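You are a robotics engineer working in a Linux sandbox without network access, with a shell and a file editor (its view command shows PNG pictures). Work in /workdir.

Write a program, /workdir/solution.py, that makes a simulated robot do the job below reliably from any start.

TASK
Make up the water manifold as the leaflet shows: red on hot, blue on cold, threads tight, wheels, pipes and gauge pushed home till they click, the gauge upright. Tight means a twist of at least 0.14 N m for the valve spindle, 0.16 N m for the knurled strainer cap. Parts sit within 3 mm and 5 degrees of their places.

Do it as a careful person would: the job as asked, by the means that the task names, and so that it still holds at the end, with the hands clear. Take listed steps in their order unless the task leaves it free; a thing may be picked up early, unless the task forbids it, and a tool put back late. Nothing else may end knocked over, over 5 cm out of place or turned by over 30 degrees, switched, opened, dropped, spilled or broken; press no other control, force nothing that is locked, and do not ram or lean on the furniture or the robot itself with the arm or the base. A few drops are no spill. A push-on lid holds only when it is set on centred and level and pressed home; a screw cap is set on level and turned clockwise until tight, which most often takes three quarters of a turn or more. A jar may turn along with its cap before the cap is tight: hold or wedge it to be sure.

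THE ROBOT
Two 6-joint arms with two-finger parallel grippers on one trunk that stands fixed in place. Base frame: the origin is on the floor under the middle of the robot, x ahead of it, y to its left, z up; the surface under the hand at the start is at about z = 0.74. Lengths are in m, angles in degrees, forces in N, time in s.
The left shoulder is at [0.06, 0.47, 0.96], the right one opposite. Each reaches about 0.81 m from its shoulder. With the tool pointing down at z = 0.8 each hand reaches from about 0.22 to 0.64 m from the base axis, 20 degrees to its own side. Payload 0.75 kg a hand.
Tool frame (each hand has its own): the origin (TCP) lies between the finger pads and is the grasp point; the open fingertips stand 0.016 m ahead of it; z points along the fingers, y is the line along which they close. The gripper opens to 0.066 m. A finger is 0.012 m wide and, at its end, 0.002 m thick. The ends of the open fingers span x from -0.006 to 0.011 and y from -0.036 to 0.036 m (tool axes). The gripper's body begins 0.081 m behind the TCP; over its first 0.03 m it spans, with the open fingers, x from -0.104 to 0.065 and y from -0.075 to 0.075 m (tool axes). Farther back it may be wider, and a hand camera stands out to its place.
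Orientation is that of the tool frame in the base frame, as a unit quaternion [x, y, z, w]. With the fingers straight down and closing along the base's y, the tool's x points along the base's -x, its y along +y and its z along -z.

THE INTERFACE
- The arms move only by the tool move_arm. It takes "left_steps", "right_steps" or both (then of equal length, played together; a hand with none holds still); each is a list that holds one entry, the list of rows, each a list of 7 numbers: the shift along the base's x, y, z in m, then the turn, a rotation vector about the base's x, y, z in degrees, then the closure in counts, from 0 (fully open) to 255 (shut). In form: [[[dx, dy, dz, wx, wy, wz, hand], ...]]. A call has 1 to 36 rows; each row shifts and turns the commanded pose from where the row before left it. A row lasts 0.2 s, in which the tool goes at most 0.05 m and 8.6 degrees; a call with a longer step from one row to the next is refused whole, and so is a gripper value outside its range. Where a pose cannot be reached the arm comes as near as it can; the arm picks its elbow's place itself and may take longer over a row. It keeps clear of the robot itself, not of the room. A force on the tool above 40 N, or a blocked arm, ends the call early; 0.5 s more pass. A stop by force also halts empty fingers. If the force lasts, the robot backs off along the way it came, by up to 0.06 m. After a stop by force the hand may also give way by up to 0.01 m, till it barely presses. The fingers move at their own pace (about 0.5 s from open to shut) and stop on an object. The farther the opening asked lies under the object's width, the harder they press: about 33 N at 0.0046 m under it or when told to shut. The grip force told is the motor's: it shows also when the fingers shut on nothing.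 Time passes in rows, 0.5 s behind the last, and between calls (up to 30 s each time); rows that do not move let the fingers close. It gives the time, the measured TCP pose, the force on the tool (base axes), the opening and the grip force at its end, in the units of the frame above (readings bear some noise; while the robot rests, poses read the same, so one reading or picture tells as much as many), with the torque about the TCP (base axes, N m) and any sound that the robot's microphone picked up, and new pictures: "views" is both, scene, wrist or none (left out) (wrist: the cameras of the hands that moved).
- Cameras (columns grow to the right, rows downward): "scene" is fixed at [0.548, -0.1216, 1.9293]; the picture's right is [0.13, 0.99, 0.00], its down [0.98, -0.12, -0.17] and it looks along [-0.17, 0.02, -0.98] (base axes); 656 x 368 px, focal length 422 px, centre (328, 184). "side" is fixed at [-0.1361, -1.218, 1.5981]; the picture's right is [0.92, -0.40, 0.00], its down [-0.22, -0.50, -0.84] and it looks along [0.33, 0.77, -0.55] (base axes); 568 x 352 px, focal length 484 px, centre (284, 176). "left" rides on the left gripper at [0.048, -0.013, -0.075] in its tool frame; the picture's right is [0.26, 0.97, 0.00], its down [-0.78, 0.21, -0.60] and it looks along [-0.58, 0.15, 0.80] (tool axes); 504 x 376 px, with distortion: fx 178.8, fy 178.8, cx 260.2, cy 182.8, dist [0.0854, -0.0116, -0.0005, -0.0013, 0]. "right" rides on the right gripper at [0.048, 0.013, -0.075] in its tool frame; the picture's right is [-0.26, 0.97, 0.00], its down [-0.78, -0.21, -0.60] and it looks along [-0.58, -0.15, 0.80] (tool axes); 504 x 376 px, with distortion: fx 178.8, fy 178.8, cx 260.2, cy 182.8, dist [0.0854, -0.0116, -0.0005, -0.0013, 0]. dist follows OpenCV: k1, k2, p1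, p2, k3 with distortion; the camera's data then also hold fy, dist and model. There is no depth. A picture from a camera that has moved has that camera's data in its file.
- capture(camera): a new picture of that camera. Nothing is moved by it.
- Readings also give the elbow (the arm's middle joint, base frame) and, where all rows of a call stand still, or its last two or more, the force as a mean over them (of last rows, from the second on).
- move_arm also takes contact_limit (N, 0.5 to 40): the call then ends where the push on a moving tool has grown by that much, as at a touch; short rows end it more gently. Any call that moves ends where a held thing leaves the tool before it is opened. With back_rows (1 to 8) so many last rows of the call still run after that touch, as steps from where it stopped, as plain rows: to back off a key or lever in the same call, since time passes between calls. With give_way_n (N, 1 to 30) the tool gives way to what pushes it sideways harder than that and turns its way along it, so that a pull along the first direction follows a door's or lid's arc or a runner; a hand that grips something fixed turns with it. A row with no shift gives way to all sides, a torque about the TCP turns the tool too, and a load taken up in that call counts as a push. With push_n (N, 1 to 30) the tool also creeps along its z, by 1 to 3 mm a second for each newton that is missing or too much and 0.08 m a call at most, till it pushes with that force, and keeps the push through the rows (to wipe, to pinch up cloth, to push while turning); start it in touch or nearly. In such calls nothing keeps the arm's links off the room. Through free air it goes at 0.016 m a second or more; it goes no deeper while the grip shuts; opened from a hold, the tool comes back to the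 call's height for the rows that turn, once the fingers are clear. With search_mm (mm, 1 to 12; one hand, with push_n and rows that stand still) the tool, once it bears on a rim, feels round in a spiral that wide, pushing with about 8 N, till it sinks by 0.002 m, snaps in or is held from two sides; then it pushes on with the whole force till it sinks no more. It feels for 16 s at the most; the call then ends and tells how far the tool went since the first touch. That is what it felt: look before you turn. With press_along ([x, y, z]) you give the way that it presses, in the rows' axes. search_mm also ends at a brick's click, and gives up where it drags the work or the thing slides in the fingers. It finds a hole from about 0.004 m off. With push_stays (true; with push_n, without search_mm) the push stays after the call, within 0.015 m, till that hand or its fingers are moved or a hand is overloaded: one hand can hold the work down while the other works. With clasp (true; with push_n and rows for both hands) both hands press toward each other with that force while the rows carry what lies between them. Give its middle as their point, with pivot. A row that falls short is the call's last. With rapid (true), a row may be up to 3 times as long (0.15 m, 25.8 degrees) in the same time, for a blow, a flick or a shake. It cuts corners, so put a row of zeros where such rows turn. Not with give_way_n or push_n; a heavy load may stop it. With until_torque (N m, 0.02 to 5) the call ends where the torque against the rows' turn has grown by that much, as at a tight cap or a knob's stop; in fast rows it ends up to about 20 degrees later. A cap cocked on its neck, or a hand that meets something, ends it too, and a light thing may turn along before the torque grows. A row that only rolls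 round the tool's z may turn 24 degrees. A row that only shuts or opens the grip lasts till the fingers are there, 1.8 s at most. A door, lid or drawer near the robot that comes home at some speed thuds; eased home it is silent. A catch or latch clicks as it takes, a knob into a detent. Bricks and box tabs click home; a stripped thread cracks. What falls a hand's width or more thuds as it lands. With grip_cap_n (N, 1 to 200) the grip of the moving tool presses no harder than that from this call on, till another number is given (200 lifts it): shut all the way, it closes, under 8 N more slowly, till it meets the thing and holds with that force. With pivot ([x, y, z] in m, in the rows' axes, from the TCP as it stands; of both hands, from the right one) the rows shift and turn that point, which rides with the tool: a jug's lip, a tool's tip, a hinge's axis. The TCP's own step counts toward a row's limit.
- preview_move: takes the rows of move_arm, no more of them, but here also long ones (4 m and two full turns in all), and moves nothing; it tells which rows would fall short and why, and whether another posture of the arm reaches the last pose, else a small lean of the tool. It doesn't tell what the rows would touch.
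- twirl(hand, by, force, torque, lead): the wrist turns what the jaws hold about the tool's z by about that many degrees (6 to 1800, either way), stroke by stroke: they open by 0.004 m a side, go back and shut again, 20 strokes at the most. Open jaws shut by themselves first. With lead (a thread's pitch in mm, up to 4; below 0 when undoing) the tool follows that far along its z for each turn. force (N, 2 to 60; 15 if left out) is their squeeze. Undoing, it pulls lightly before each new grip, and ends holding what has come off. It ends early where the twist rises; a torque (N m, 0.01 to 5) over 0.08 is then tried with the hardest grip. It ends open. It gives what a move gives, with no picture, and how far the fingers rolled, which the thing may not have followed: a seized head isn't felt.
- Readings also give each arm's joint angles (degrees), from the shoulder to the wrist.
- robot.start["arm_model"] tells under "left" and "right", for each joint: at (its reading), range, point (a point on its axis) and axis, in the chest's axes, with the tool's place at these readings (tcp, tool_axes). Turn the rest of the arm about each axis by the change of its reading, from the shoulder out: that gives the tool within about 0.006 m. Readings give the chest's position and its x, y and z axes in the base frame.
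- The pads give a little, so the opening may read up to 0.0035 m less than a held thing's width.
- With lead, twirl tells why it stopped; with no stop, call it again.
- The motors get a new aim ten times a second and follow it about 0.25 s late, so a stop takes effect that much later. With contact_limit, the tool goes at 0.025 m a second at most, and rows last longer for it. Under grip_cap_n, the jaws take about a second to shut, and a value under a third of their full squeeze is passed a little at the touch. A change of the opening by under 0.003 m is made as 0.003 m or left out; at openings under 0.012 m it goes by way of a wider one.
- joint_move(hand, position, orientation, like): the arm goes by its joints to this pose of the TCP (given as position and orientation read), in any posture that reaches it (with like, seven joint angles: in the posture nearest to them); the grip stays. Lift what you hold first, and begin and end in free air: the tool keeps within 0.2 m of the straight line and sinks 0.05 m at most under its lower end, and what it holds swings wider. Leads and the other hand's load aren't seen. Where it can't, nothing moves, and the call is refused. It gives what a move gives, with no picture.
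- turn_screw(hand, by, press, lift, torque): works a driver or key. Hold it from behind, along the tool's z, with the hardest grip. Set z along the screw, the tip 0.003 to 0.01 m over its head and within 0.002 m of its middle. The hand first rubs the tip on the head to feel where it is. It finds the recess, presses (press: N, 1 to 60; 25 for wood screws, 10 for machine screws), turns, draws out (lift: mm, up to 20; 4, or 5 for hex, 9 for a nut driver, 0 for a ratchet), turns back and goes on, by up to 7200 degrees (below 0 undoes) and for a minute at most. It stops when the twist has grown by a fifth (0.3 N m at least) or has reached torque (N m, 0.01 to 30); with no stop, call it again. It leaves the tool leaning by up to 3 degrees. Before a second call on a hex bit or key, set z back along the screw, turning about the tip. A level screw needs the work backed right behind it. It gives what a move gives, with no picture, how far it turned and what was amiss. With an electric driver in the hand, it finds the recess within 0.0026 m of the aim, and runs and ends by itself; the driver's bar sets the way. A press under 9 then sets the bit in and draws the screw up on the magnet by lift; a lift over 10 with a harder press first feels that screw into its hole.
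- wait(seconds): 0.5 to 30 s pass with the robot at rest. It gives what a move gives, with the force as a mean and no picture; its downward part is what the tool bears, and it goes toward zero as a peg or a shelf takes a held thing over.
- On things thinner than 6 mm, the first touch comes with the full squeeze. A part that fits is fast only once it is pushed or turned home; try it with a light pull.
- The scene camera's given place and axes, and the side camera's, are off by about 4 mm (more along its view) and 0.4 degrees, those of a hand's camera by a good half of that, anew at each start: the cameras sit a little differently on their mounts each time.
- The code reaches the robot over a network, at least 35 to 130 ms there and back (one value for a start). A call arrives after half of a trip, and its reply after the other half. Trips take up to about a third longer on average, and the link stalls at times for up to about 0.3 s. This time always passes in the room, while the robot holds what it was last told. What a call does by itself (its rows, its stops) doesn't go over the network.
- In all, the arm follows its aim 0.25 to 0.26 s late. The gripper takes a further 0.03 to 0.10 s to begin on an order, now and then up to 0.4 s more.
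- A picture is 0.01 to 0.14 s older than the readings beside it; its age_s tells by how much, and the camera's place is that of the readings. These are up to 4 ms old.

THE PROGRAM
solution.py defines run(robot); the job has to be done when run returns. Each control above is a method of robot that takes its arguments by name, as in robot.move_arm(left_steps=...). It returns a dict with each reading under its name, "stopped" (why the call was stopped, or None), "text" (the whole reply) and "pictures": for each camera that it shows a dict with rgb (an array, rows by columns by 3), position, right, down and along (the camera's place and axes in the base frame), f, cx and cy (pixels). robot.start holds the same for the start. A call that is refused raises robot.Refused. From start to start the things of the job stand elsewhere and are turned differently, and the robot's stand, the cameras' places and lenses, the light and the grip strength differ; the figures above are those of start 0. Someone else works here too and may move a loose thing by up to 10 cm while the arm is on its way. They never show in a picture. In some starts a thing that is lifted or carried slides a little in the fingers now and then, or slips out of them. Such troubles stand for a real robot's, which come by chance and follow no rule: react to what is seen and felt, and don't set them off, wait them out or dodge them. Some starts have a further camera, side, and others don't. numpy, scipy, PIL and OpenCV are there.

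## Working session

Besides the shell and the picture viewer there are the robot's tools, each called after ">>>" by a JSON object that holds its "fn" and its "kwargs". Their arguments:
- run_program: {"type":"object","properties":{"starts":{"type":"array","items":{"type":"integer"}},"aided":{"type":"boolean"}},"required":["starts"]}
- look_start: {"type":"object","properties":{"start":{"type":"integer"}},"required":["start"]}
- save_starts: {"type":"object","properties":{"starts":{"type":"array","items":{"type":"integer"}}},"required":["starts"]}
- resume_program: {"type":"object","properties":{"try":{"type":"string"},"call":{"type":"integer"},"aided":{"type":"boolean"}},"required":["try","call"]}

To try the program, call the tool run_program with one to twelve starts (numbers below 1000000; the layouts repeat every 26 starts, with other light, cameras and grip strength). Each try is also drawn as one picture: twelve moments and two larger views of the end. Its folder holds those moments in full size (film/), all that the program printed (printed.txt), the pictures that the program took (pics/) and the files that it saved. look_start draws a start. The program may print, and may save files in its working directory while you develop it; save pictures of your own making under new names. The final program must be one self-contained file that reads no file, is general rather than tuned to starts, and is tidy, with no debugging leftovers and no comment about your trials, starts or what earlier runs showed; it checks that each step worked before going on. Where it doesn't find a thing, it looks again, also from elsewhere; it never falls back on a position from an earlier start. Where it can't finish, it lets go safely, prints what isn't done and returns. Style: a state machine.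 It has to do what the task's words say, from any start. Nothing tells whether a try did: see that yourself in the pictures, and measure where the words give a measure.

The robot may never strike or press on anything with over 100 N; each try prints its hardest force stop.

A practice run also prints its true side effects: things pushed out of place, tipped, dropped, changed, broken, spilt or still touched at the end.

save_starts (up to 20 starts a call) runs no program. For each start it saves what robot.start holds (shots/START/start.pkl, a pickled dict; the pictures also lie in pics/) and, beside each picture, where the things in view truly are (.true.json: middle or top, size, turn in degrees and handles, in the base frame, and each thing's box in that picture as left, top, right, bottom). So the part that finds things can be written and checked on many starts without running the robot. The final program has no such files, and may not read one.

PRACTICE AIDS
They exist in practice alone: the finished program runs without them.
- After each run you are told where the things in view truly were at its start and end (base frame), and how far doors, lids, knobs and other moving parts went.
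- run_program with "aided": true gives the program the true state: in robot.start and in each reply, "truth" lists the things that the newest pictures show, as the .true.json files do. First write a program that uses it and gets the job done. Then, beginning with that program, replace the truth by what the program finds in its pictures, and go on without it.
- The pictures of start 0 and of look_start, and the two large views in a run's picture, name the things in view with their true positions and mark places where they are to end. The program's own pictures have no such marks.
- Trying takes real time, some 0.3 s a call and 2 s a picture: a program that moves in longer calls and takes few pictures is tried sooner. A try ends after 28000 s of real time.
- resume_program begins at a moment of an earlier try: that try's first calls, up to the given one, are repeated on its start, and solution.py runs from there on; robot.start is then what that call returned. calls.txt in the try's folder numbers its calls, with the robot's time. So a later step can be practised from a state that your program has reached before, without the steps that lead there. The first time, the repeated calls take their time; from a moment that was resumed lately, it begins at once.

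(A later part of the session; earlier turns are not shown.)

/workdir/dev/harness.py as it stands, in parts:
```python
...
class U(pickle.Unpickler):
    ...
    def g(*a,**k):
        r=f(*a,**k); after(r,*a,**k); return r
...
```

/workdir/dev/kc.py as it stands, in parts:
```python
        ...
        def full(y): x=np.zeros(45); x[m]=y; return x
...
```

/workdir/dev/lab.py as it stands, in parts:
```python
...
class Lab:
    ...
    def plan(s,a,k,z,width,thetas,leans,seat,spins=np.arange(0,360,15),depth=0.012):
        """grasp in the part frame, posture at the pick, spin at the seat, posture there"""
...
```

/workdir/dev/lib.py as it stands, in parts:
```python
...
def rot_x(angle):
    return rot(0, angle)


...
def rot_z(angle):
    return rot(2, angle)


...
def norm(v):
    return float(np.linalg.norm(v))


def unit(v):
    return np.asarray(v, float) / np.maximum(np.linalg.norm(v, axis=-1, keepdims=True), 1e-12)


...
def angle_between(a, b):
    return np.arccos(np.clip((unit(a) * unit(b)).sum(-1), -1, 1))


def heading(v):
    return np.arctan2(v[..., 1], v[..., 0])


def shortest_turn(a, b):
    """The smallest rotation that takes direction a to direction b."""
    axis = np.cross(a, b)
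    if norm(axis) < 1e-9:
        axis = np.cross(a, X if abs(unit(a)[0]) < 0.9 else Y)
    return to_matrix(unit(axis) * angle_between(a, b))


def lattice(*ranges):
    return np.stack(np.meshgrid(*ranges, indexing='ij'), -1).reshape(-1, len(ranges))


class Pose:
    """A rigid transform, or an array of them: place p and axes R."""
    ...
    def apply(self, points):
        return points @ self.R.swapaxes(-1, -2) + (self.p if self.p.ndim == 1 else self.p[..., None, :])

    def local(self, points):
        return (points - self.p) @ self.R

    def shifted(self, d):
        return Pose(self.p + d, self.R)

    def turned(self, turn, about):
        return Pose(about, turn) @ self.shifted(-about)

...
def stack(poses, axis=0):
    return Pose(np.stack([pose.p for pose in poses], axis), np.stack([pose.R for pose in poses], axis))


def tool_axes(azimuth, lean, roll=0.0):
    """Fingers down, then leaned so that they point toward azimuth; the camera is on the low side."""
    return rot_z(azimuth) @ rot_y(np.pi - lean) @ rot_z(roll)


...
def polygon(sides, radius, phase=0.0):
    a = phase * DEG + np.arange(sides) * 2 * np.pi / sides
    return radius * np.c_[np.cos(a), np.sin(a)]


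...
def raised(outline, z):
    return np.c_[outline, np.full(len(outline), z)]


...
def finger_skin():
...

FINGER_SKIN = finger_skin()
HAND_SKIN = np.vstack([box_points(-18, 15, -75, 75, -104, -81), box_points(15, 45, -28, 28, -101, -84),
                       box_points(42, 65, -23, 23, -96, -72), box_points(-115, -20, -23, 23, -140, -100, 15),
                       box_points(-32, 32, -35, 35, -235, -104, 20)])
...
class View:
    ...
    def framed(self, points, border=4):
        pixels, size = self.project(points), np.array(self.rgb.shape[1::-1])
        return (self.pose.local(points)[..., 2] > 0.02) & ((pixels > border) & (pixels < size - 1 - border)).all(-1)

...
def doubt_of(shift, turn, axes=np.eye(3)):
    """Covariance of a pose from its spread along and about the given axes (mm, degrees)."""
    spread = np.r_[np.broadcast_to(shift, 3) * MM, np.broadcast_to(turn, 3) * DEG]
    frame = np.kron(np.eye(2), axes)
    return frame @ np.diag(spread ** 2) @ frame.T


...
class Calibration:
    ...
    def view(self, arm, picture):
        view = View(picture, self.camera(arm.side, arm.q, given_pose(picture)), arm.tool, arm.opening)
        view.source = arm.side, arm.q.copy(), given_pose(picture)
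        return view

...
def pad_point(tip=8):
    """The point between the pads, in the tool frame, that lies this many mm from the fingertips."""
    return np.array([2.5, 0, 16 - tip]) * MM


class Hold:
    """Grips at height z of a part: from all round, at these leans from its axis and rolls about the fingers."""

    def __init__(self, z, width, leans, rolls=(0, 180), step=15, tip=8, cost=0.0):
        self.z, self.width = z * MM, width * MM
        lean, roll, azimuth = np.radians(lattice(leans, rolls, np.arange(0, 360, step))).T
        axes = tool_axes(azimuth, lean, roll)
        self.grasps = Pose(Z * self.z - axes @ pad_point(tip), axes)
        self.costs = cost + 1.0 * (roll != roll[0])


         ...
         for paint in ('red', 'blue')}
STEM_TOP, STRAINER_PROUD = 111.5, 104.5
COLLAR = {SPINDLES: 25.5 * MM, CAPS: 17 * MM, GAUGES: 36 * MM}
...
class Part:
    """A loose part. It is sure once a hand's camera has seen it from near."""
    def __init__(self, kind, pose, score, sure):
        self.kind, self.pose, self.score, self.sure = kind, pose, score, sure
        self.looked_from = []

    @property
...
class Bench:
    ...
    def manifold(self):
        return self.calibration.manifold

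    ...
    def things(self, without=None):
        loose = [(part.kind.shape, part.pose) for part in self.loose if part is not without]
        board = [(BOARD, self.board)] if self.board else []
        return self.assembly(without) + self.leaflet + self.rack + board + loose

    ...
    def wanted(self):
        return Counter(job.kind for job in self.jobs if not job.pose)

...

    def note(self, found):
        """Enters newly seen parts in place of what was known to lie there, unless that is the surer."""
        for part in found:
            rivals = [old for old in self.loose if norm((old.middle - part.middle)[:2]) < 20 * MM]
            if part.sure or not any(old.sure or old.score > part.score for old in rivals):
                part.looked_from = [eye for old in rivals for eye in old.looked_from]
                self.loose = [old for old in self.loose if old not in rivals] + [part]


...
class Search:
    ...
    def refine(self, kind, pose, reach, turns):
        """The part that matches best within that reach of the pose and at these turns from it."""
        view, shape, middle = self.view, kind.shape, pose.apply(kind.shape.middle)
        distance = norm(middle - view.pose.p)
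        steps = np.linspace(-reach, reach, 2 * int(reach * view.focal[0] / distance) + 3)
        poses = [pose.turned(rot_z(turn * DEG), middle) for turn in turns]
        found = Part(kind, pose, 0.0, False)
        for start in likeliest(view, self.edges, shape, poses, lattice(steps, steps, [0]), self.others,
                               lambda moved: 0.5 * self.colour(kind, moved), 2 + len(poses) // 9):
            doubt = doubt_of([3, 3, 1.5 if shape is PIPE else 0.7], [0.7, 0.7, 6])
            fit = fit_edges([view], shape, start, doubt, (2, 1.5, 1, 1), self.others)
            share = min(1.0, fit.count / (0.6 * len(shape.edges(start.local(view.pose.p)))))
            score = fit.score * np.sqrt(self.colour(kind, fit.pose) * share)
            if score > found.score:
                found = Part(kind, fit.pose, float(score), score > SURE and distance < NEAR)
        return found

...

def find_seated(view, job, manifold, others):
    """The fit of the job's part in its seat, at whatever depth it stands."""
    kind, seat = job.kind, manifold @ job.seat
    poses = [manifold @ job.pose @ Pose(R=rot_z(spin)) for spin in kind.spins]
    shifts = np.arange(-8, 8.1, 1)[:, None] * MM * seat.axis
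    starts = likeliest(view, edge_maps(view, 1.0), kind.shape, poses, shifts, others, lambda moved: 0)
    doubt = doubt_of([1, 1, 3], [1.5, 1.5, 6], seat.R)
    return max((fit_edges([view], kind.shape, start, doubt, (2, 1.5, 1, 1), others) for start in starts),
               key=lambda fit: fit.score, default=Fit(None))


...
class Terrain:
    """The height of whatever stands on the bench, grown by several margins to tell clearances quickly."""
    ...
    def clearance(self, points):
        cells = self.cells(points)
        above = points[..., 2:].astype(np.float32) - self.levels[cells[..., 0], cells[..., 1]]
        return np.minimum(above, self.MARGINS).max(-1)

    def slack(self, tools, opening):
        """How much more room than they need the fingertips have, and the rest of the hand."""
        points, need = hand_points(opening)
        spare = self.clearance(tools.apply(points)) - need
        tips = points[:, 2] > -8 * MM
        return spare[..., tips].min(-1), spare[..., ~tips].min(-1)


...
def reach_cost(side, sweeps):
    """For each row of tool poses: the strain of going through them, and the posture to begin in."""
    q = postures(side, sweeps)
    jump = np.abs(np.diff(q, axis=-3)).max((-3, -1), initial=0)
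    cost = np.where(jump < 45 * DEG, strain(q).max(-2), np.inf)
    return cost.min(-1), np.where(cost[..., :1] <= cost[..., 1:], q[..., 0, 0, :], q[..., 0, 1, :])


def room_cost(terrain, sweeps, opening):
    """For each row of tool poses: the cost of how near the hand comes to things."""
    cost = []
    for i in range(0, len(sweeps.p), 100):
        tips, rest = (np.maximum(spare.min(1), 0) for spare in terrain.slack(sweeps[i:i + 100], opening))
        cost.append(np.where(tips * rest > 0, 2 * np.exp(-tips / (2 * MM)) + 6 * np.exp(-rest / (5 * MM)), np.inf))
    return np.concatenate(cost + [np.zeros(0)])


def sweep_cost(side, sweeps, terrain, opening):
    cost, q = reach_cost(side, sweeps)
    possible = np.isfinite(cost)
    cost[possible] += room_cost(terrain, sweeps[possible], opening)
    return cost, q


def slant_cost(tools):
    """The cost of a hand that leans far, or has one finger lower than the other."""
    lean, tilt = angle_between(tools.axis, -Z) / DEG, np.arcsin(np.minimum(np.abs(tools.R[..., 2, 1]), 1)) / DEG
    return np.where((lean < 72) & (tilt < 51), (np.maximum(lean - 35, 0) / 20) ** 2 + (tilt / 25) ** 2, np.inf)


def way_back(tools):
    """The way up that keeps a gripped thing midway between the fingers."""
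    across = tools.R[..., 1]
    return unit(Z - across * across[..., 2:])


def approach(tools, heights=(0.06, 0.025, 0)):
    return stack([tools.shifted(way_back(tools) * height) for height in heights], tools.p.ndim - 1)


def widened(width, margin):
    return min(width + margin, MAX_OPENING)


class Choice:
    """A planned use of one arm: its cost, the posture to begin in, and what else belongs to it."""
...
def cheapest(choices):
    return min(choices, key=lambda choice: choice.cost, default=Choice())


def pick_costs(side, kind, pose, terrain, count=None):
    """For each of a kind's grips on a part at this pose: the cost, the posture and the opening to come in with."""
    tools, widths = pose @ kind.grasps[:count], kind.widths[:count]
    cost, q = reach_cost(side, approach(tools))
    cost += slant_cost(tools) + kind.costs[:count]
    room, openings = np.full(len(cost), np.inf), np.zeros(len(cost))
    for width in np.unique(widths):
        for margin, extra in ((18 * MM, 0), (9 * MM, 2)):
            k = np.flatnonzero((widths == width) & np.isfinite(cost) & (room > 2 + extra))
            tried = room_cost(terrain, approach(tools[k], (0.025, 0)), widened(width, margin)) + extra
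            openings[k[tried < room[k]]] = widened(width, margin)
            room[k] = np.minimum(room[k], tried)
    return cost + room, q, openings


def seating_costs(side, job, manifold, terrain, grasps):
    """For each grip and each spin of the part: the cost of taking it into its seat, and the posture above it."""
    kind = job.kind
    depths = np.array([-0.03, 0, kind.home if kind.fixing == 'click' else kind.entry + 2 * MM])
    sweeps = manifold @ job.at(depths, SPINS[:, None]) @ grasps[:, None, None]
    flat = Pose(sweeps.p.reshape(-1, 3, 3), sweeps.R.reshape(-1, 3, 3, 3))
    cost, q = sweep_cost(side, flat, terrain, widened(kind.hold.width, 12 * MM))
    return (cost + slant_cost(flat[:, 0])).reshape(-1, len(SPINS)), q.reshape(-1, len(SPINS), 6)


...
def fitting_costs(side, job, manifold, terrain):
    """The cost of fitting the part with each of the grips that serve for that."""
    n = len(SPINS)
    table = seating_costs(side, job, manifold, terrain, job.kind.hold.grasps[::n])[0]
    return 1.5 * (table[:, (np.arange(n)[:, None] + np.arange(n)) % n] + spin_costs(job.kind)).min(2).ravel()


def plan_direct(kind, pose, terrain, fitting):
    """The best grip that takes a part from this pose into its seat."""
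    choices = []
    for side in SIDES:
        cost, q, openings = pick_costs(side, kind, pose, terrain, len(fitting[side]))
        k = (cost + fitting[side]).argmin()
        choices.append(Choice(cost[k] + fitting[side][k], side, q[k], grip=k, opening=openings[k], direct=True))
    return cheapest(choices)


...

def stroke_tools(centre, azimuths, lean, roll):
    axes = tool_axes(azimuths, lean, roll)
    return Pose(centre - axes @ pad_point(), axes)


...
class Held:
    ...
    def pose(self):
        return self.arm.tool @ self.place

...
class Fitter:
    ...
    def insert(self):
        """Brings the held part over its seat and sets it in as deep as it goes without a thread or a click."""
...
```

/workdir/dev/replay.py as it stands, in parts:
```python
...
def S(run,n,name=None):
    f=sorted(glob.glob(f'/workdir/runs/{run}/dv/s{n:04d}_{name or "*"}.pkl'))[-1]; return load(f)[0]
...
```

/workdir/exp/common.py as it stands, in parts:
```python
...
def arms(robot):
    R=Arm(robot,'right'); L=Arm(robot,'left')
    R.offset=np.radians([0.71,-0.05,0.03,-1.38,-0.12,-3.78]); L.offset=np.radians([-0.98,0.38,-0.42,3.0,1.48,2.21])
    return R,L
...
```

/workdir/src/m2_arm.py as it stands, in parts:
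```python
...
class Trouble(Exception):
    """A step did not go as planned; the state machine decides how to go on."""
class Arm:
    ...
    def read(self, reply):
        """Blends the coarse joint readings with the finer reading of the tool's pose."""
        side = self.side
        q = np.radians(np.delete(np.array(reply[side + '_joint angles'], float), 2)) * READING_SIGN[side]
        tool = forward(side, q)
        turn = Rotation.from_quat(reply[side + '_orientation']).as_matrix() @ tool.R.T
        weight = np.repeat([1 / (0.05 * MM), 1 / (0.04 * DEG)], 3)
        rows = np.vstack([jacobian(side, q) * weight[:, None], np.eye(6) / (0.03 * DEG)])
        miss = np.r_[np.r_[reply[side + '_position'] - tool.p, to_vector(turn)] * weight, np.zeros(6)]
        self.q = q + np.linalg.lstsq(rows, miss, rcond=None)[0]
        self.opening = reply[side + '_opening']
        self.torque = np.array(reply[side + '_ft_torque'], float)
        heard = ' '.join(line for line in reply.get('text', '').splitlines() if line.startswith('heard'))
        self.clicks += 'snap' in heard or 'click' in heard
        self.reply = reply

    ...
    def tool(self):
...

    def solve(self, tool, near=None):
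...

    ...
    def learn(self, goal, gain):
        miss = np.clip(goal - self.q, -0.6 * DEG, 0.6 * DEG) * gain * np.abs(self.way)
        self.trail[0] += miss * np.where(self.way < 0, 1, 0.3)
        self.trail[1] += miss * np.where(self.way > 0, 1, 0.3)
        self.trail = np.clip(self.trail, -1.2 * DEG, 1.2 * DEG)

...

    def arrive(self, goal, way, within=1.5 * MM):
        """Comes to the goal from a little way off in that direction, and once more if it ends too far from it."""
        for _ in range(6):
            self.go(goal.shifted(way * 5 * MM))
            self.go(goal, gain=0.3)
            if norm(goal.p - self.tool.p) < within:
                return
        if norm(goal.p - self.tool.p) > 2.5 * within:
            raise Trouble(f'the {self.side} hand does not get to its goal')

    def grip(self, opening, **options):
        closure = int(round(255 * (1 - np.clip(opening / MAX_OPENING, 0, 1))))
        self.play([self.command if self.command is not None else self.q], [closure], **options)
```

```bash
cd /workdir && python dev/lg.py 026_start1 | cut -c1-700; tail -1 runs/026_start1/log.txt; tail -1 runs/026_start3/log.txt
```

```text
 [0 set_up] [3 calibrate]
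 [33 survey]..........
 [63 choose] spindle 3 right 3.8 direct [-231. -230. 13.] w25 lean40 [63 pick] h.81 [79 insert] h.73 h.81 h.76[-1.4 -0.5 0.2] sink7.1(F5/13) h.72[-0.1 -0.3 -6.7] [96 screw] left 3.3 (30, 60)----------------- T(25.0/0.23/0.9) T(26.4/0.02/1.5) [196 inspect] seated 0.75 [ 0.2 -0. -12.1] OK
 [201 choose] spindle 4 right 7.1 direct [-158. -290. 13.] w25 lean25 [201 pick] h.76 [212 insert] h.74 h.75 h.76[1.3 2.3 5.6] sink6.7(F11/19) h.77[0.6 -0.3 -6.4] [232 screw] right 2.8 (25, 60)----------------- T(26.4/0.16/2.6) T(26.4/0.14/1.7) [334 inspect] seated 0.62 [ 0. -0.1 -12. ] OK
 [339 choose] spindle 2 left 8.9 relay [ -95. -122. 13.] w25 lean20 [339 pick] h.72 [350 lay] h.77
 [357 choose] spindle 2 left 4.9 direct [-176. -55. 13.] w25 lean30 [357 pick] h.77 [368 insert] h.72 h.68 h.68[0.7 -1.8 4.7] sink7.1(F8/13) h.61[0.5 -0.3 -6.6] [385 screw] left 1.7 (20, 120)-------- T(26.3/0.22/1.9) T(25.7/0.27/5.5) [463 inspect] seated 0.67 [ 0. 0.1 -12. ] OK
 [467 choose] spindle 1 right 8.8 relay [ 18. -428. 13.] w25 lean0 [467 pick] h.72 [482 lay] h.75
 [491 choose] spindle 1 left 3.7 direct [-117. -196. 13.] w25 lean40 [491 pick] >>pick: the left hand does not get to its goal
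 [503 recover]
 [506 survey].
 [508 choose] spindle 1 left 4.2 direct [-119. -198. 13.] w25 lean35 [508 pick] >>pick: the left hand does not get to its goal
 [519 recover]
 [522 survey].
 [524 choose] spindle 1 left 4.1 direct [-119. -198. 13.] w25 lean35 [524 pick] h.81 [534 insert] h.75 h.79 h.75[-0.6 0.9 3.3] sink7.0(F11/19) h.67[0.1 0.7 -6.8] [553 screw] left 0.6 (0, 180)----- T(23.4/0.29/1.1) T(26.7/0.20/1.9) [618 inspect] seated 0.68 [ 0.2 0. -12.2] OK
 [622 choose] blue wheel 3 left 0.9 direct [-193. -146. 12.] w36 lean35 [622 pick] h.78 [633 insert] h.82 h.85 h.84[-0.3 -0.5 2.8] sink11.2(F5/13) h.82[-0.4 0.6 -10.8] [646 push] snap sink12.5(F14/18) [653 inspect] seated 0.88 [ -0. -0.1 -12.5] OK
 [656 choose] blue wheel 4 left 6.8 direct [103. 124. 12.] w36 lean40 [656 pick] h.79 [672 insert] h.87 h.83 h.79[-0.4 0. 1.1] sink10.5(F5/7) h.82[-0.6 1.4 -10.3] [685 push] snap sink12.5(F11/21) [691 inspect] seated 0.87 [ 0. 0.1 -12.5] OK
 [694 choose] red wheel 2 left 0.7 direct [ 71. 258. 12.] w36 lean15 [694 pick] h.82 [707 insert] h.74 h.73 h.74[-1.2 1.7 0.7] sink11.4(F5/5) h.73[-0.2 0.3 -11.5] [722 push] snap sink13.0(F26/20) [733 inspect] seated 0.86 [ 0.1 -0.1 -12.4] OK
 [736 choose] red wheel 1 left 1.6 direct [105. 55. 12.] w36 lean20 [736 pick] h.73 [751 insert] h.78 h.71 h.69[-0.8 -0.8 5. ] sink11.6(F5/12) h.72[0.5 0.3 -11.6] [764 push] snap sink13.2(F17/21) [772 inspect] seated 0.86 [ -0.1 0.1 -12.6] OK
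 [776 choose] strainer right 1.0 direct [-191. -555. 48.] w22 lean14 [776 pick] h.80 [787 insert] h.84 h.81 h.86[-0.3 0.8 2.4] sink36.4(F5/9) h.88[-0. -1.1 -35.9] [807 inspect] seated 0.83 [ 0.1 -0.2 -39.1] OK
 [811 choose] strainer cap right 0.5 direct [-121. -582. 34.] w38 lean15 [811 pick] h.86 [821 insert] h.86 h.85 h.86[-0.3 0.1 2.2] sink8.5(F11/14) h.85[0.6 -1. -9.4] [839 screw] right 0.1 (0, 180)------ T(38.9/0.57/1.0) T(38.7/0.46/3.9) [906 inspect] seated 0.81 [ 0.6 0.2 -14.5] OK
 [911 choose] dial -122.0/-122 gauge right 0.5 direct [ -8. -575. 23.] w49 lean20 [914 pick] h.76 [923 insert] h.68 h.70 h.66[-0.8 -0.4 3.6] sink11.8(F2/5) h.70[-0.4 -0.6 -11.3] [935 push] snap sink13.2(F14/21) [942 inspect] seated 0.86 [ 0.3 0.1 -13.6] dial -90.0/-90 OK
 [945 choose] blue pipe 3 left 1.6 direct [-178. 83. 14.] w20 lean5 [945 pick] h.76 [960 insert] h.76 h.76 h.77[-3.5 1.4 4.5] sink15.2(F2/10) h.74[0.5 0.4 -15.5] [973 push] snap sink20.9(F17/33) [982 inspect] seated 0.68 [ 0.3 -0.3 -17.4] OK
 [986 choose] blue pipe 4 left 4.9 direct [-179. 181. 13.] w20 lean5 [986 pick] h.80 [996 insert] h.75 h.70 h.72[-1.1 1.9 2.9] sink15.3(F2/14) h.68[1. -0.3 -15.6] [1012 push] snap sink17.0(F17/29) [1020 inspect] seated 0.80 [ 0.4 -0. -15.4] OK
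 [1024 choose] red pipe 2 left 0.8 direct [-179. 132. 14.] w20 lean0 [1024 pick] h.79 [1038 insert] h.67 h.75 h.76[-1.6 0.6 3.1] sink15.6(F2/11) h.68[0.4 0. -16. ] [1050 push] snap sink18.5(F11/5) [1057 inspect] seated 0.75 [ 0.5 -0.1 -17.1] OK
 [1061 choose] red pipe 1 left 1.5 direct [-179. 228. 13.] w20 lean0 [1061 pick] h.71 [1071 insert] h.75 h.76 h.68[-0.5 -0.4 4.1] sink17.2(F2/13) h.62[0.1 -0.1 -17.6] [1084 push] snap sink18.3(F8/15) [1089 inspect] seated 0.72 [ 0.4 -0.2 -15.6] OK
 [1092 choose] [1092 finish] >>undone [] calls 1093 real 1796 cpu 73
>> undone [] calls 1093 real 1796 cpu 73
>> undone [] calls 1394 real 2361 cpu 152
```

```bash
cd /workdir && sed -n '492,503p' runs/026_start1/calls.txt | cut -c1-330; python - <<'E'
import sys; sys.path.insert(0,'dev')
from replay import *
for n in (491,503,524):
    F=S('026_start1',n); a=F.hands.arms['left']; print(n,a.q/DEG,(a.trail/DEG).round(2).tolist(),a.offset/DEG)
    if n==503:
        p=F.plan.part; g=p.pose@p.kind.grasps[F.plan.grip]; print((a.tool.p-g.p)*1000,(a.solve(g)-a.q)/DEG,(a.command-a.q)/DEG,a.reply['left_ft_force'])
E
```

```text
492 751.4 s joint_move
493 753.9 s joint_move
494 755.4 s move_arm
495 755.5 s capture
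496 757.3 s move_arm
497 757.3 s capture
498 758.3 s move_arm
499 759.1 s move_arm
500 759.8 s move_arm
501 760.7 s move_arm
502 761.5 s move_arm
503 762.2 s move_arm
491 [ 19.88 -43.77 132.4   -1.33  83.33  19.18] [[-0.02, -0.02, -0.18, 0.1, -0.1, -0.2], [0.14, 0.16, 0.74, 0.21, -0.21, -0.07]] [ 0.95 -0.39  0.49 -2.34 -0.47  1.56]
503 [-64.43  51.33  78.47  59.1   25.81  97.1 ] [[-0.03, 0.17, -0.48, -0.72, 0.26, 0.18], [0.15, -0.02, 0.26, -0.11, 0.5, 0.72]] [ 0.95 -0.39  0.49 -2.34 -0.47  1.56]
[-0.76 -4.89  2.05] [ 0.41 -0.31  0.89 -0.36 -0.44  1.04] [-0.17 -0.26 -1.05  0.2   0.04 -0.11] [-6.0, 11.0, 5.2]
524 [ 19.24 -43.59 131.54  -1.03  83.1   19.46] [[-0.07, -0.01, -0.16, -0.1, 0.2, 0.57], [0.04, 0.07, 0.0, -0.41, 0.04, 0.25]] [ 0.95 -0.39  0.49 -2.34 -0.47  1.56]
```

```bash
cd /workdir && cp -r src /tmp/src_v1 && python - <<'E'
def sub(f,a,b,n=1):
    s=open(f).read(); assert s.count(a)>=1,(f,a); assert n==0 or s.count(a)==n,(f,a,s.count(a)); open(f,'w').write(s.replace(a,b))
def between(f,a,b,new):
    s=open(f).read(); i=s.index(a); j=s.index(b,i) if b else len(s); open(f,'w').write(s[:i]+new+s[j:])
import inspect
open('dev/ed.py','w').write('''def sub(f,a,b,n=1):
    f='/workdir/'+f; s=open(f).read(); assert s.count(a)>=1,(f,a); assert n==0 or s.count(a)==n,(f,a,s.count(a)); open(f,'w').write(s.replace(a,b))
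def between(f,a,b,new):
    f='/workdir/'+f; s=open(f).read(); i=s.index(a); j=s.index(b,i) if b else len(s); open(f,'w').write(s[:i]+new+s[j:])
M2,M3,M4,M5,M6,M7,M8,M9=['src/'+n+'.py' for n in 'm2_arm m3_shape m4_vision m5_parts m6_find m7_plan m8_hands m9_states'.split()]
''')
M2,M3,M4,M5,M6,M7,M8,M9=['src/'+n+'.py' for n in 'm2_arm m3_shape m4_vision m5_parts m6_find m7_plan m8_hands m9_states'.split()]

sub(M2,"self.clicks += 'snap' in heard or 'click' in heard","self.clicks += ('snap' in heard or 'click' in heard) - ('pop' in heard)")
sub(M2,"miss = np.clip(goal - self.q, -0.6 * DEG, 0.6 * DEG)","miss = np.clip(goal - self.q, -0.5 * DEG, 0.5 * DEG)")
sub(M2,"self.trail = np.clip(self.trail, -1.2 * DEG, 1.2 * DEG)","self.trail = np.clip(self.trail, -0.8 * DEG, 0.8 * DEG)")
between(M2,"    def arrive(","    def grip(",'''    def arrive(self, goal, way, within=1.5 * MM):
        """Comes to the goal from a little way off in that direction, and again while it ends too far from it."""
        for attempt in range(7):
            self.go(goal.shifted(way * 5 * MM))
            self.go(goal, gain=0.25)
            if norm(goal.p - self.tool.p) < within + attempt * 0.3 * MM:
                return
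        raise Trouble(f'the {self.side} hand does not get to its goal')

''')

between(M5,"class Hold:","STEM_TOP, STRAINER_PROUD",'''class Waist:
    """Where the fingers can take a part: at height z, `tip` mm from their ends, up to a lean from its axis."""

    def __init__(self, z, width, tip=8, cost=0.0, lean=180, endwise=False):
        self.centre, self.width, self.pad = Z * z * MM, width * MM, pad_point(tip)
        self.cost, self.lean, self.endwise = cost, lean * DEG, endwise

    def grips(self, axes, costs):
        return Grips(Pose(self.centre - axes @ self.pad, axes), self.width, self.cost + costs)


class Grips:
    """Tool poses in a part's frame, the width that the fingers shut on, and what each pose costs."""

    def __init__(self, grasps, width, costs):
        self.grasps, self.width, self.costs = grasps, width, costs


class Kind:
    """A sort of part.

    rests: (tilt, height of its middle, period of its yaw) for each way it can lie, the usual one first.
    waists: the first serves to fit it, at the given leans and rolls of the hand; the others only to move it.
    entry, home: how deep it goes before it needs a thread or a click, and how deep it ends.
    spins: the turns about its axis that look different.
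    """

    def __init__(self, name, shape, rests, waists, leans, entry, home, fixing=None, paint=None, squeeze=200,
                 spins=(0,), rolls=(0, 180)):
        self.name, self.shape, self.rests, self.waists, self.waist = name, shape, rests, waists, waists[0]
        self.entry, self.home, self.fixing, self.squeeze = entry * MM, home * MM, fixing, squeeze
        self.spins = np.radians(spins)
        lean, roll, azimuth = lattice(np.radians(leans), np.radians(rolls), SPINS).T
        self.grips = self.waist.grips(tool_axes(azimuth, lean, roll), 1.0 * (roll != roll[0]))
        tints = sorted({s.tint for s in shape.solids if s.tint})
        cores = [np.vstack([s.core() for s in shape.solids if s.tint == tint]) for tint in tints]
        self.patches = [(paint if tint == 'paint' else tint, core[::1 + len(core) // 40])
                        for tint, core in zip(tints, cores)]

    def resting(self, rest, places, yaws):
        return Pose(places + Z * rest[1] * MM, rot_z(yaws) @ rot_x(rest[0] * DEG)) @ Pose(-self.shape.middle)


SPINDLES = Kind('spindle', SPINDLE, [(90, 12, 360), (0, 23, 60)],
                [Waist(20, 25), Waist(21, 25, 5, 1.5), Waist(40, 6.8, 5, 3, lean=100),
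                 Waist(23, 45.5, 4, 3, endwise=True)],
                range(15, 66, 5), 6, 12.5, 'thread', spins=(0, -15, 15, 30))
WHEELS = {paint: Kind(f'{paint} wheel', WHEEL, [(0, 11, 45), (90, 18, 360)], [Waist(13, 36.5), Waist(15.5, 36.5, 5, 2)],
                      range(15, 56, 5), 9, 12.5, 'click', paint, spins=(0, -15, 15))
          for paint in ('red', 'blue')}
STRAINERS = Kind('strainer', STRAINER, [(0, 27.5, 0), (90, 11.5, 360)], [Waist(48, 22), Waist(38, 22)],
                 range(15, 51, 5), 29, 39.7, squeeze=20)
CAPS = Kind('cap', CAP, [(0, 13, 0), (90, 19.7, 360)], [Waist(17, 38.5), Waist(13, 38.5)],
            range(15, 51, 5), 9.5, 14.7, 'thread')
GAUGES = Kind('gauge', GAUGE, [(0, 22.5, 0), (90, 24.8, 360), (180, 22.5, 0)], [Waist(36, 48.6), Waist(39, 48.6, 6, 1.5)],
              range(15, 56, 5), 9, 14, 'click')
PIPES = {paint: Kind(f'{paint} pipe', PIPE, [(90, 12, 360)], [Waist(94, 20), Waist(50, 15, 6, 1, lean=140)],
                     range(55, 91, 5), 14, 18, 'click', paint, rolls=(180,))
         for paint in ('red', 'blue')}
''')
sub(M5,"        self.looked_from = []\n","        self.looked_from, self.failed_grips = [], []\n")
sub(M5,"                part.looked_from = [eye for old in rivals for eye in old.looked_from]\n",
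"                part.looked_from = [eye for old in rivals for eye in old.looked_from]\n                part.failed_grips = [axes for old in rivals for axes in old.failed_grips]\n")
sub(M5,'''    def note(self, found):''','''    def candidates(self, kind):
        """The loose parts of this kind that are best seen, as many as are wanted."""
        parts = [part for part in self.loose if part.kind is kind]
        return sorted(parts, key=lambda part: -part.score)[:self.wanted()[kind]]

    def forecast(self, part):
        """What will stand on the bench beside this part when the last of its kind is due."""
        last = max(i for i, job in enumerate(self.jobs) if job.kind is part.kind)
        return self.things(part) + [(job.kind.shape, self.manifold @ job.at(job.kind.home)) for job in self.jobs[:last]]

    def note(self, found):''')

sub(M6,"found = Part(kind, fit.pose, float(score), score > SURE and distance < NEAR)",
"whole = view.framed(fit.pose.apply(shape.corners)).mean() > 0.95\n                found = Part(kind, fit.pose, float(score), score > SURE and distance < NEAR and whole)")
sub(M6,"def find_seated(",'''def steadied(pose, gripped, shape, eye):
    """A picture tells least along its line of sight; there the part is taken to stand where it was gripped."""
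    middle = pose.apply(shape.middle)
    sight, weight = unit(middle - eye), np.linalg.inv(doubt_of([0.6, 0.6, 2], 1, pose.R)[:3, :3])
    shift = sight @ weight @ (gripped.apply(shape.middle) - middle) / (sight @ weight @ sight + (1.5 * MM) ** -2)
    return pose.shifted(sight * np.clip(shift, -2.5 * MM, 2.5 * MM))


def find_seated(''')

between(M7,"def room_cost(","def sweep_cost(",'''def room_cost(terrain, sweeps, opening):
    """For each row of tool poses: the cost of how near the hand comes to things."""
    spare = np.ones((2, len(sweeps.p)))
    for step in reversed(range(sweeps.p.shape[1])):
        free = np.flatnonzero(spare.min(0) > 0)
        for k in np.array_split(free, len(free) // 300 + 1):
            spare[:, k] = np.minimum(spare[:, k], terrain.slack(sweeps[k, step], opening))
    tips, rest = np.maximum(spare, 0)
    return np.where(tips * rest > 0, 2 * np.exp(-tips / (2 * MM)) + 6 * np.exp(-rest / (5 * MM)), np.inf)


''')
between(M7,"def approach(","def widened(",'''def approach(tools):
    """The way down to each tool pose: from where the camera has a good view, just above it, and there."""
    up = way_back(tools)
    return stack([tools.shifted(0.035 * (up - tools.axis)), tools.shifted(0.025 * up), tools], tools.p.ndim - 1)


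''')
between(M7,"def pick_costs(","def seating_costs(",'''def free_grips(part, skewed):
    """Grips from all round that serve to move a part; a skewed one turns it square as the fingers shut."""
    steps = (6, 3, 9) if skewed else (15, 10, 90)
    azimuth, lean, roll = np.radians(lattice(*map(range, (0, 0, 0), (360, 61, 360), steps))).T
    axes = part.pose.R.T @ tool_axes(azimuth, lean)
    axes = axes @ rot_z(heading(axes[:, 2]) + roll)
    for waist in part.kind.waists:
        skew = np.abs(np.degrees(angle_between(axes[..., 1], Z)) % 180 - 90)
        skew = 90 - skew if waist.endwise else skew
        k = (skew < (21 if skewed else 6)) & (angle_between(axes[..., 2], -Z) <= waist.lean)
        if k.any():
            yield waist.grips(axes[k], (skew[k] / 12) ** 2)


def squared(place):
    """Where a part at this place between the fingers ends up when they shut on it."""
    axis = place.axis
    return place.turned(shortest_turn(axis, axis * ([1, 0, 1] if abs(axis[1]) < 0.7 else Y)), pad_point(6))


def plan_picks(side, part, grips, terrain, onward=0.0, count=1):
    """The best few of these grips on the part, each with the opening to come in with."""
    tools = part.pose @ grips.grasps
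    sweeps = approach(tools)
    cost, q = reach_cost(side, sweeps)
    cost += slant_cost(tools) + grips.costs + onward
    for axes in part.failed_grips:
        cost += 8 * np.exp(-((tools.R - axes) ** 2).sum((1, 2)) / 0.4)
    room, openings = np.full(len(cost), np.inf), np.zeros(len(cost))
    for margin, extra in ((18 * MM, 0), (10 * MM, 2)):
        k = np.flatnonzero(np.isfinite(cost) & (room > 2 + extra))
        tried = room_cost(terrain, sweeps[k], widened(grips.width, margin)) + extra
        openings[k[tried < room[k]]] = widened(grips.width, margin)
        room[k] = np.minimum(room[k], tried)
    cost += room
    return [Choice(cost[k], side, q[k], part=part, grasp=grips.grasps[k], width=grips.width, opening=openings[k])
            for k in np.argsort(cost)[:count] if np.isfinite(cost[k])]


''')
sub(M7,"widened(kind.hold.width, 12 * MM))","widened(kind.waist.width, 12 * MM))")
sub(M7,"job.kind.hold.grasps[::n]","job.kind.grips.grasps[::n]")
between(M7,"def plan_direct(","def stroke_tools(",'''def plan_direct(part, terrain, fitting):
    """The best grip that takes a part from where it lies into its seat."""
    best = cheapest(pick for side in SIDES for pick in plan_picks(side, part, part.kind.grips, terrain, fitting[side]))
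    best.purpose = 'insert'
    return best


def bare_radius(terrain, spots, most, height):
    """How far round each spot on the table nothing stands that high."""
    rings = np.arange(0, most, 5 * MM)
    around = spots[:, None, None] + np.array([raised(polygon(32, r), height) for r in rings])
    return np.minimum.accumulate(terrain.clearance(around).min(2) > 0, axis=1).sum(1) * 5 * MM


def staging_poses(kind, terrain, fitting, tumbled):
    """Ways to lay a part on a free spot within both arms' reach, and the cost of fitting it from there."""
    spots = STAGE + lattice(np.arange(-0.04, 0.1, 0.02), np.arange(-0.24, 0.25, 0.02), [0])
    size = np.linalg.norm(kind.shape.corners - kind.shape.middle, axis=1).max()
    rank, chosen = np.linalg.norm(spots - STAGE, axis=1) - 8 * bare_radius(terrain, spots, size + 0.05, 1 * MM), []
    for _ in range(6):
        chosen.append(spots[rank.argmin()])
        rank[np.linalg.norm(spots - chosen[-1], axis=1) < 0.05] += 0.2
    rests = kind.rests if tumbled else kind.rests[:1]
    poses = [kind.resting(rest, np.repeat(chosen, len(SPINS), 0), np.tile(SPINS, len(chosen))) for rest in rests]
    poses = Pose(np.vstack([pose.p for pose in poses]), np.vstack([pose.R for pose in poses]))
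    onward = np.full(len(poses.p), 40.0)
    for side in SIDES:
        k = np.flatnonzero(np.isfinite(fitting[side]))
        tools = poses[:, None] @ kind.grips.grasps[k]
        cost = reach_cost(side, tools[:, :, None])[0] + slant_cost(tools) + kind.grips.costs[k] + fitting[side][k]
        onward = np.minimum(onward, cost.min(1, initial=np.inf))
    return poses, onward + np.tile(np.repeat(0.2 * np.arange(len(chosen)), len(SPINS)), len(rests))


def plan_laying(side, kind, place, width, terrain, fitting, staging):
    """The best pose to lay a part in that is held at this place in the fingers."""
    poses, onward = staging
    tools = poses.shifted(Z * 1.5 * MM) @ place.inv()
    cost, q = sweep_cost(side, approach(tools), terrain, widened(width, 12 * MM))
    cost += slant_cost(tools)
    order = [k for k in np.argsort(cost + onward)[:5] if np.isfinite(cost[k])]
    return cheapest(Choice(cost[k] + min(40, plan_direct(Part(kind, poses[k], 1, True), terrain, fitting).cost),
                           side, q[k], pose=poses[k]) for k in order)


def is_tumbled(kind, pose):
    return abs(angle_between(pose.axis, Z) / DEG - kind.rests[0][0]) > 30


def plan_relay(part, terrain, fitting, skewed=False):
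    """The best grip that takes a part from where it lies to a pose from which it can be fitted."""
    kind = part.kind
    staging = poses, onward = staging_poses(kind, terrain, fitting, is_tumbled(kind, part.pose))

    def roughly(pick):
        tools = poses @ squared(pick.grasp.inv()).inv()
        return pick.cost + (reach_cost(pick.side, tools[:, None])[0] + slant_cost(tools) + onward).min()

    picks = [pick for grips in free_grips(part, skewed) for side in SIDES
             for pick in plan_picks(side, part, grips, terrain, count=40)]
    picks = sorted(picks, key=roughly)[:3]
    for pick in picks:
        laying = plan_laying(pick.side, kind, squared(pick.grasp.inv()), pick.width, terrain, fitting, staging)
        pick.cost, pick.purpose = pick.cost + laying.cost + 3, 'lay'
    return cheapest(picks)


def plan_drag(part, terrain):
    """The best way to draw a low part over the bench with the shut fingertips, nearer and into the open."""
    corners, waist = part.pose.apply(part.kind.shape.corners), part.pose.apply(part.kind.waist.centre)
    top, foot = corners[:, 2].max(), corners[:, 2].min()
    if top - foot > 30 * MM:
        return Choice()
    moves = np.vstack([raised(polygon(24, length), 0) for length in (0.03, 0.06)])
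    spare = terrain.clearance(corners + moves[:, None, None] * np.linspace(0, 1, 7)[:, None, None]).min(2)
    moves = moves[spare.min(1) > spare[:, 0] - 1 * MM]
    axes = tool_axes(*np.radians(lattice(range(-120, 121, 8), range(10, 61, 4), range(0, 360, 15))).T)
    ends = FINGERTIPS @ axes.swapaxes(1, 2)
    tips = ends[np.arange(len(axes)), ends[..., 2].argmin(1)]
    choices = []
    for side in SIDES:
        spots = np.r_[waist[:2], TABLE_Z] + np.vstack([np.zeros(3), moves])
        merit = bare_radius(terrain, spots, 0.07, 10 * MM) - np.linalg.norm(spots - SHOULDER[side], axis=1)
        for k in np.argsort(-merit[1:])[:3]:
            touch = np.r_[waist[:2], top]
            if abs(part.pose.axis[2]) < 0.7:
                touch -= unit(moves[k]) * part.kind.waist.width / 2 + Z * 5 * MM
            tools = Pose(touch - tips, axes)
            down = approach(tools)
            sweeps = stack([down[:, 0], down[:, 1]] + [tools.shifted(moves[k] * t) for t in (1, 0.7, 0.35, 0)], 1)
            cost, q = sweep_cost(side, sweeps, terrain, 0.0)
            cost += slant_cost(tools) + 22 - 100 * (merit[k + 1] - merit[0])
            best = cost.argmin()
            choices.append(Choice(cost[best], side, q[best], part=part, grasp=part.pose.inv() @ tools[best],
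                                  opening=0.0, move=moves[k], purpose='drag'))
    return cheapest(choices)


def plan_fetch(bench, parts, fitting, direct=True):
    """Which of the parts to take and how: straight to its seat if that is easy, else first to a better place."""
    places = [(part, Terrain(bench.things(part))) for part in parts]
    choices = [plan_direct(part, terrain, fitting) for part, terrain in places if direct]
    if cheapest(choices).cost > 9:
        choices += [plan_relay(part, terrain, fitting) for part, terrain in places]
    if cheapest(choices).cost > 20:
        choices += [plan_relay(part, terrain, fitting, skewed=True) for part, terrain in places]
    if cheapest(choices).cost > 24:
        choices += [plan_drag(part, terrain) for part, terrain in places if not is_tumbled(part.kind, part.pose)]
    return cheapest(choices)


def gets_shut_in(bench, part):
    """Whether the parts that are fitted before this one will stand in the way of taking it."""
    x, y, _ = bench.manifold.local(part.middle) / MM
    if x < -90 or not -460 < y < 120:
        return False
    now, later = (cheapest(pick for grips in free_grips(part, False) for side in SIDES
                           for pick in plan_picks(side, part, grips, terrain)).cost
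                  for terrain in (Terrain(bench.things(part)), Terrain(bench.forecast(part))))
    return later > 12 or later > now + 4


''')
sub(M3,"FINGER_SKIN = finger_skin()\n","FINGER_SKIN = finger_skin()\nFINGERTIPS = lattice([-3, 2.5, 8], [-2.5, 0, 2.5], [16]) * MM\n")
E
grep -n "hold\.\|\.hold\b\|pick_costs\|kind.grasps\|widths" src/*.py
```

```text
src/m8_hands.py:122:        plan = plan_strokes(centre, job.kind.hold.width + 1.5 * MM, Terrain(bench.things(job)), spans)
src/m8_hands.py:135:        if abs(arm.opening - kind.hold.width) > 4.5 * MM:
src/m9_states.py:158:        hands.seize(kind, self.as_planned(near, pose), self.tool_at(near, pose, plan.grip), kind.widths[plan.grip])
src/m9_states.py:173:        return Pose(part.pose.p, shortest_turn(planned.axis, part.pose.axis) @ planned.R) @ part.kind.grasps[grip]
src/m9_states.py:245:            cost, q, openings = pick_costs(side, kind, pose, terrain, len(kind.hold.costs))
src/m9_states.py:253:        hands.seize(kind, pose, pose @ kind.grasps[plan.grip], kind.hold.width)
src/m9_states.py:294:            target = (bench.manifold @ job.pose).apply(Z * kind.hold.z)
```

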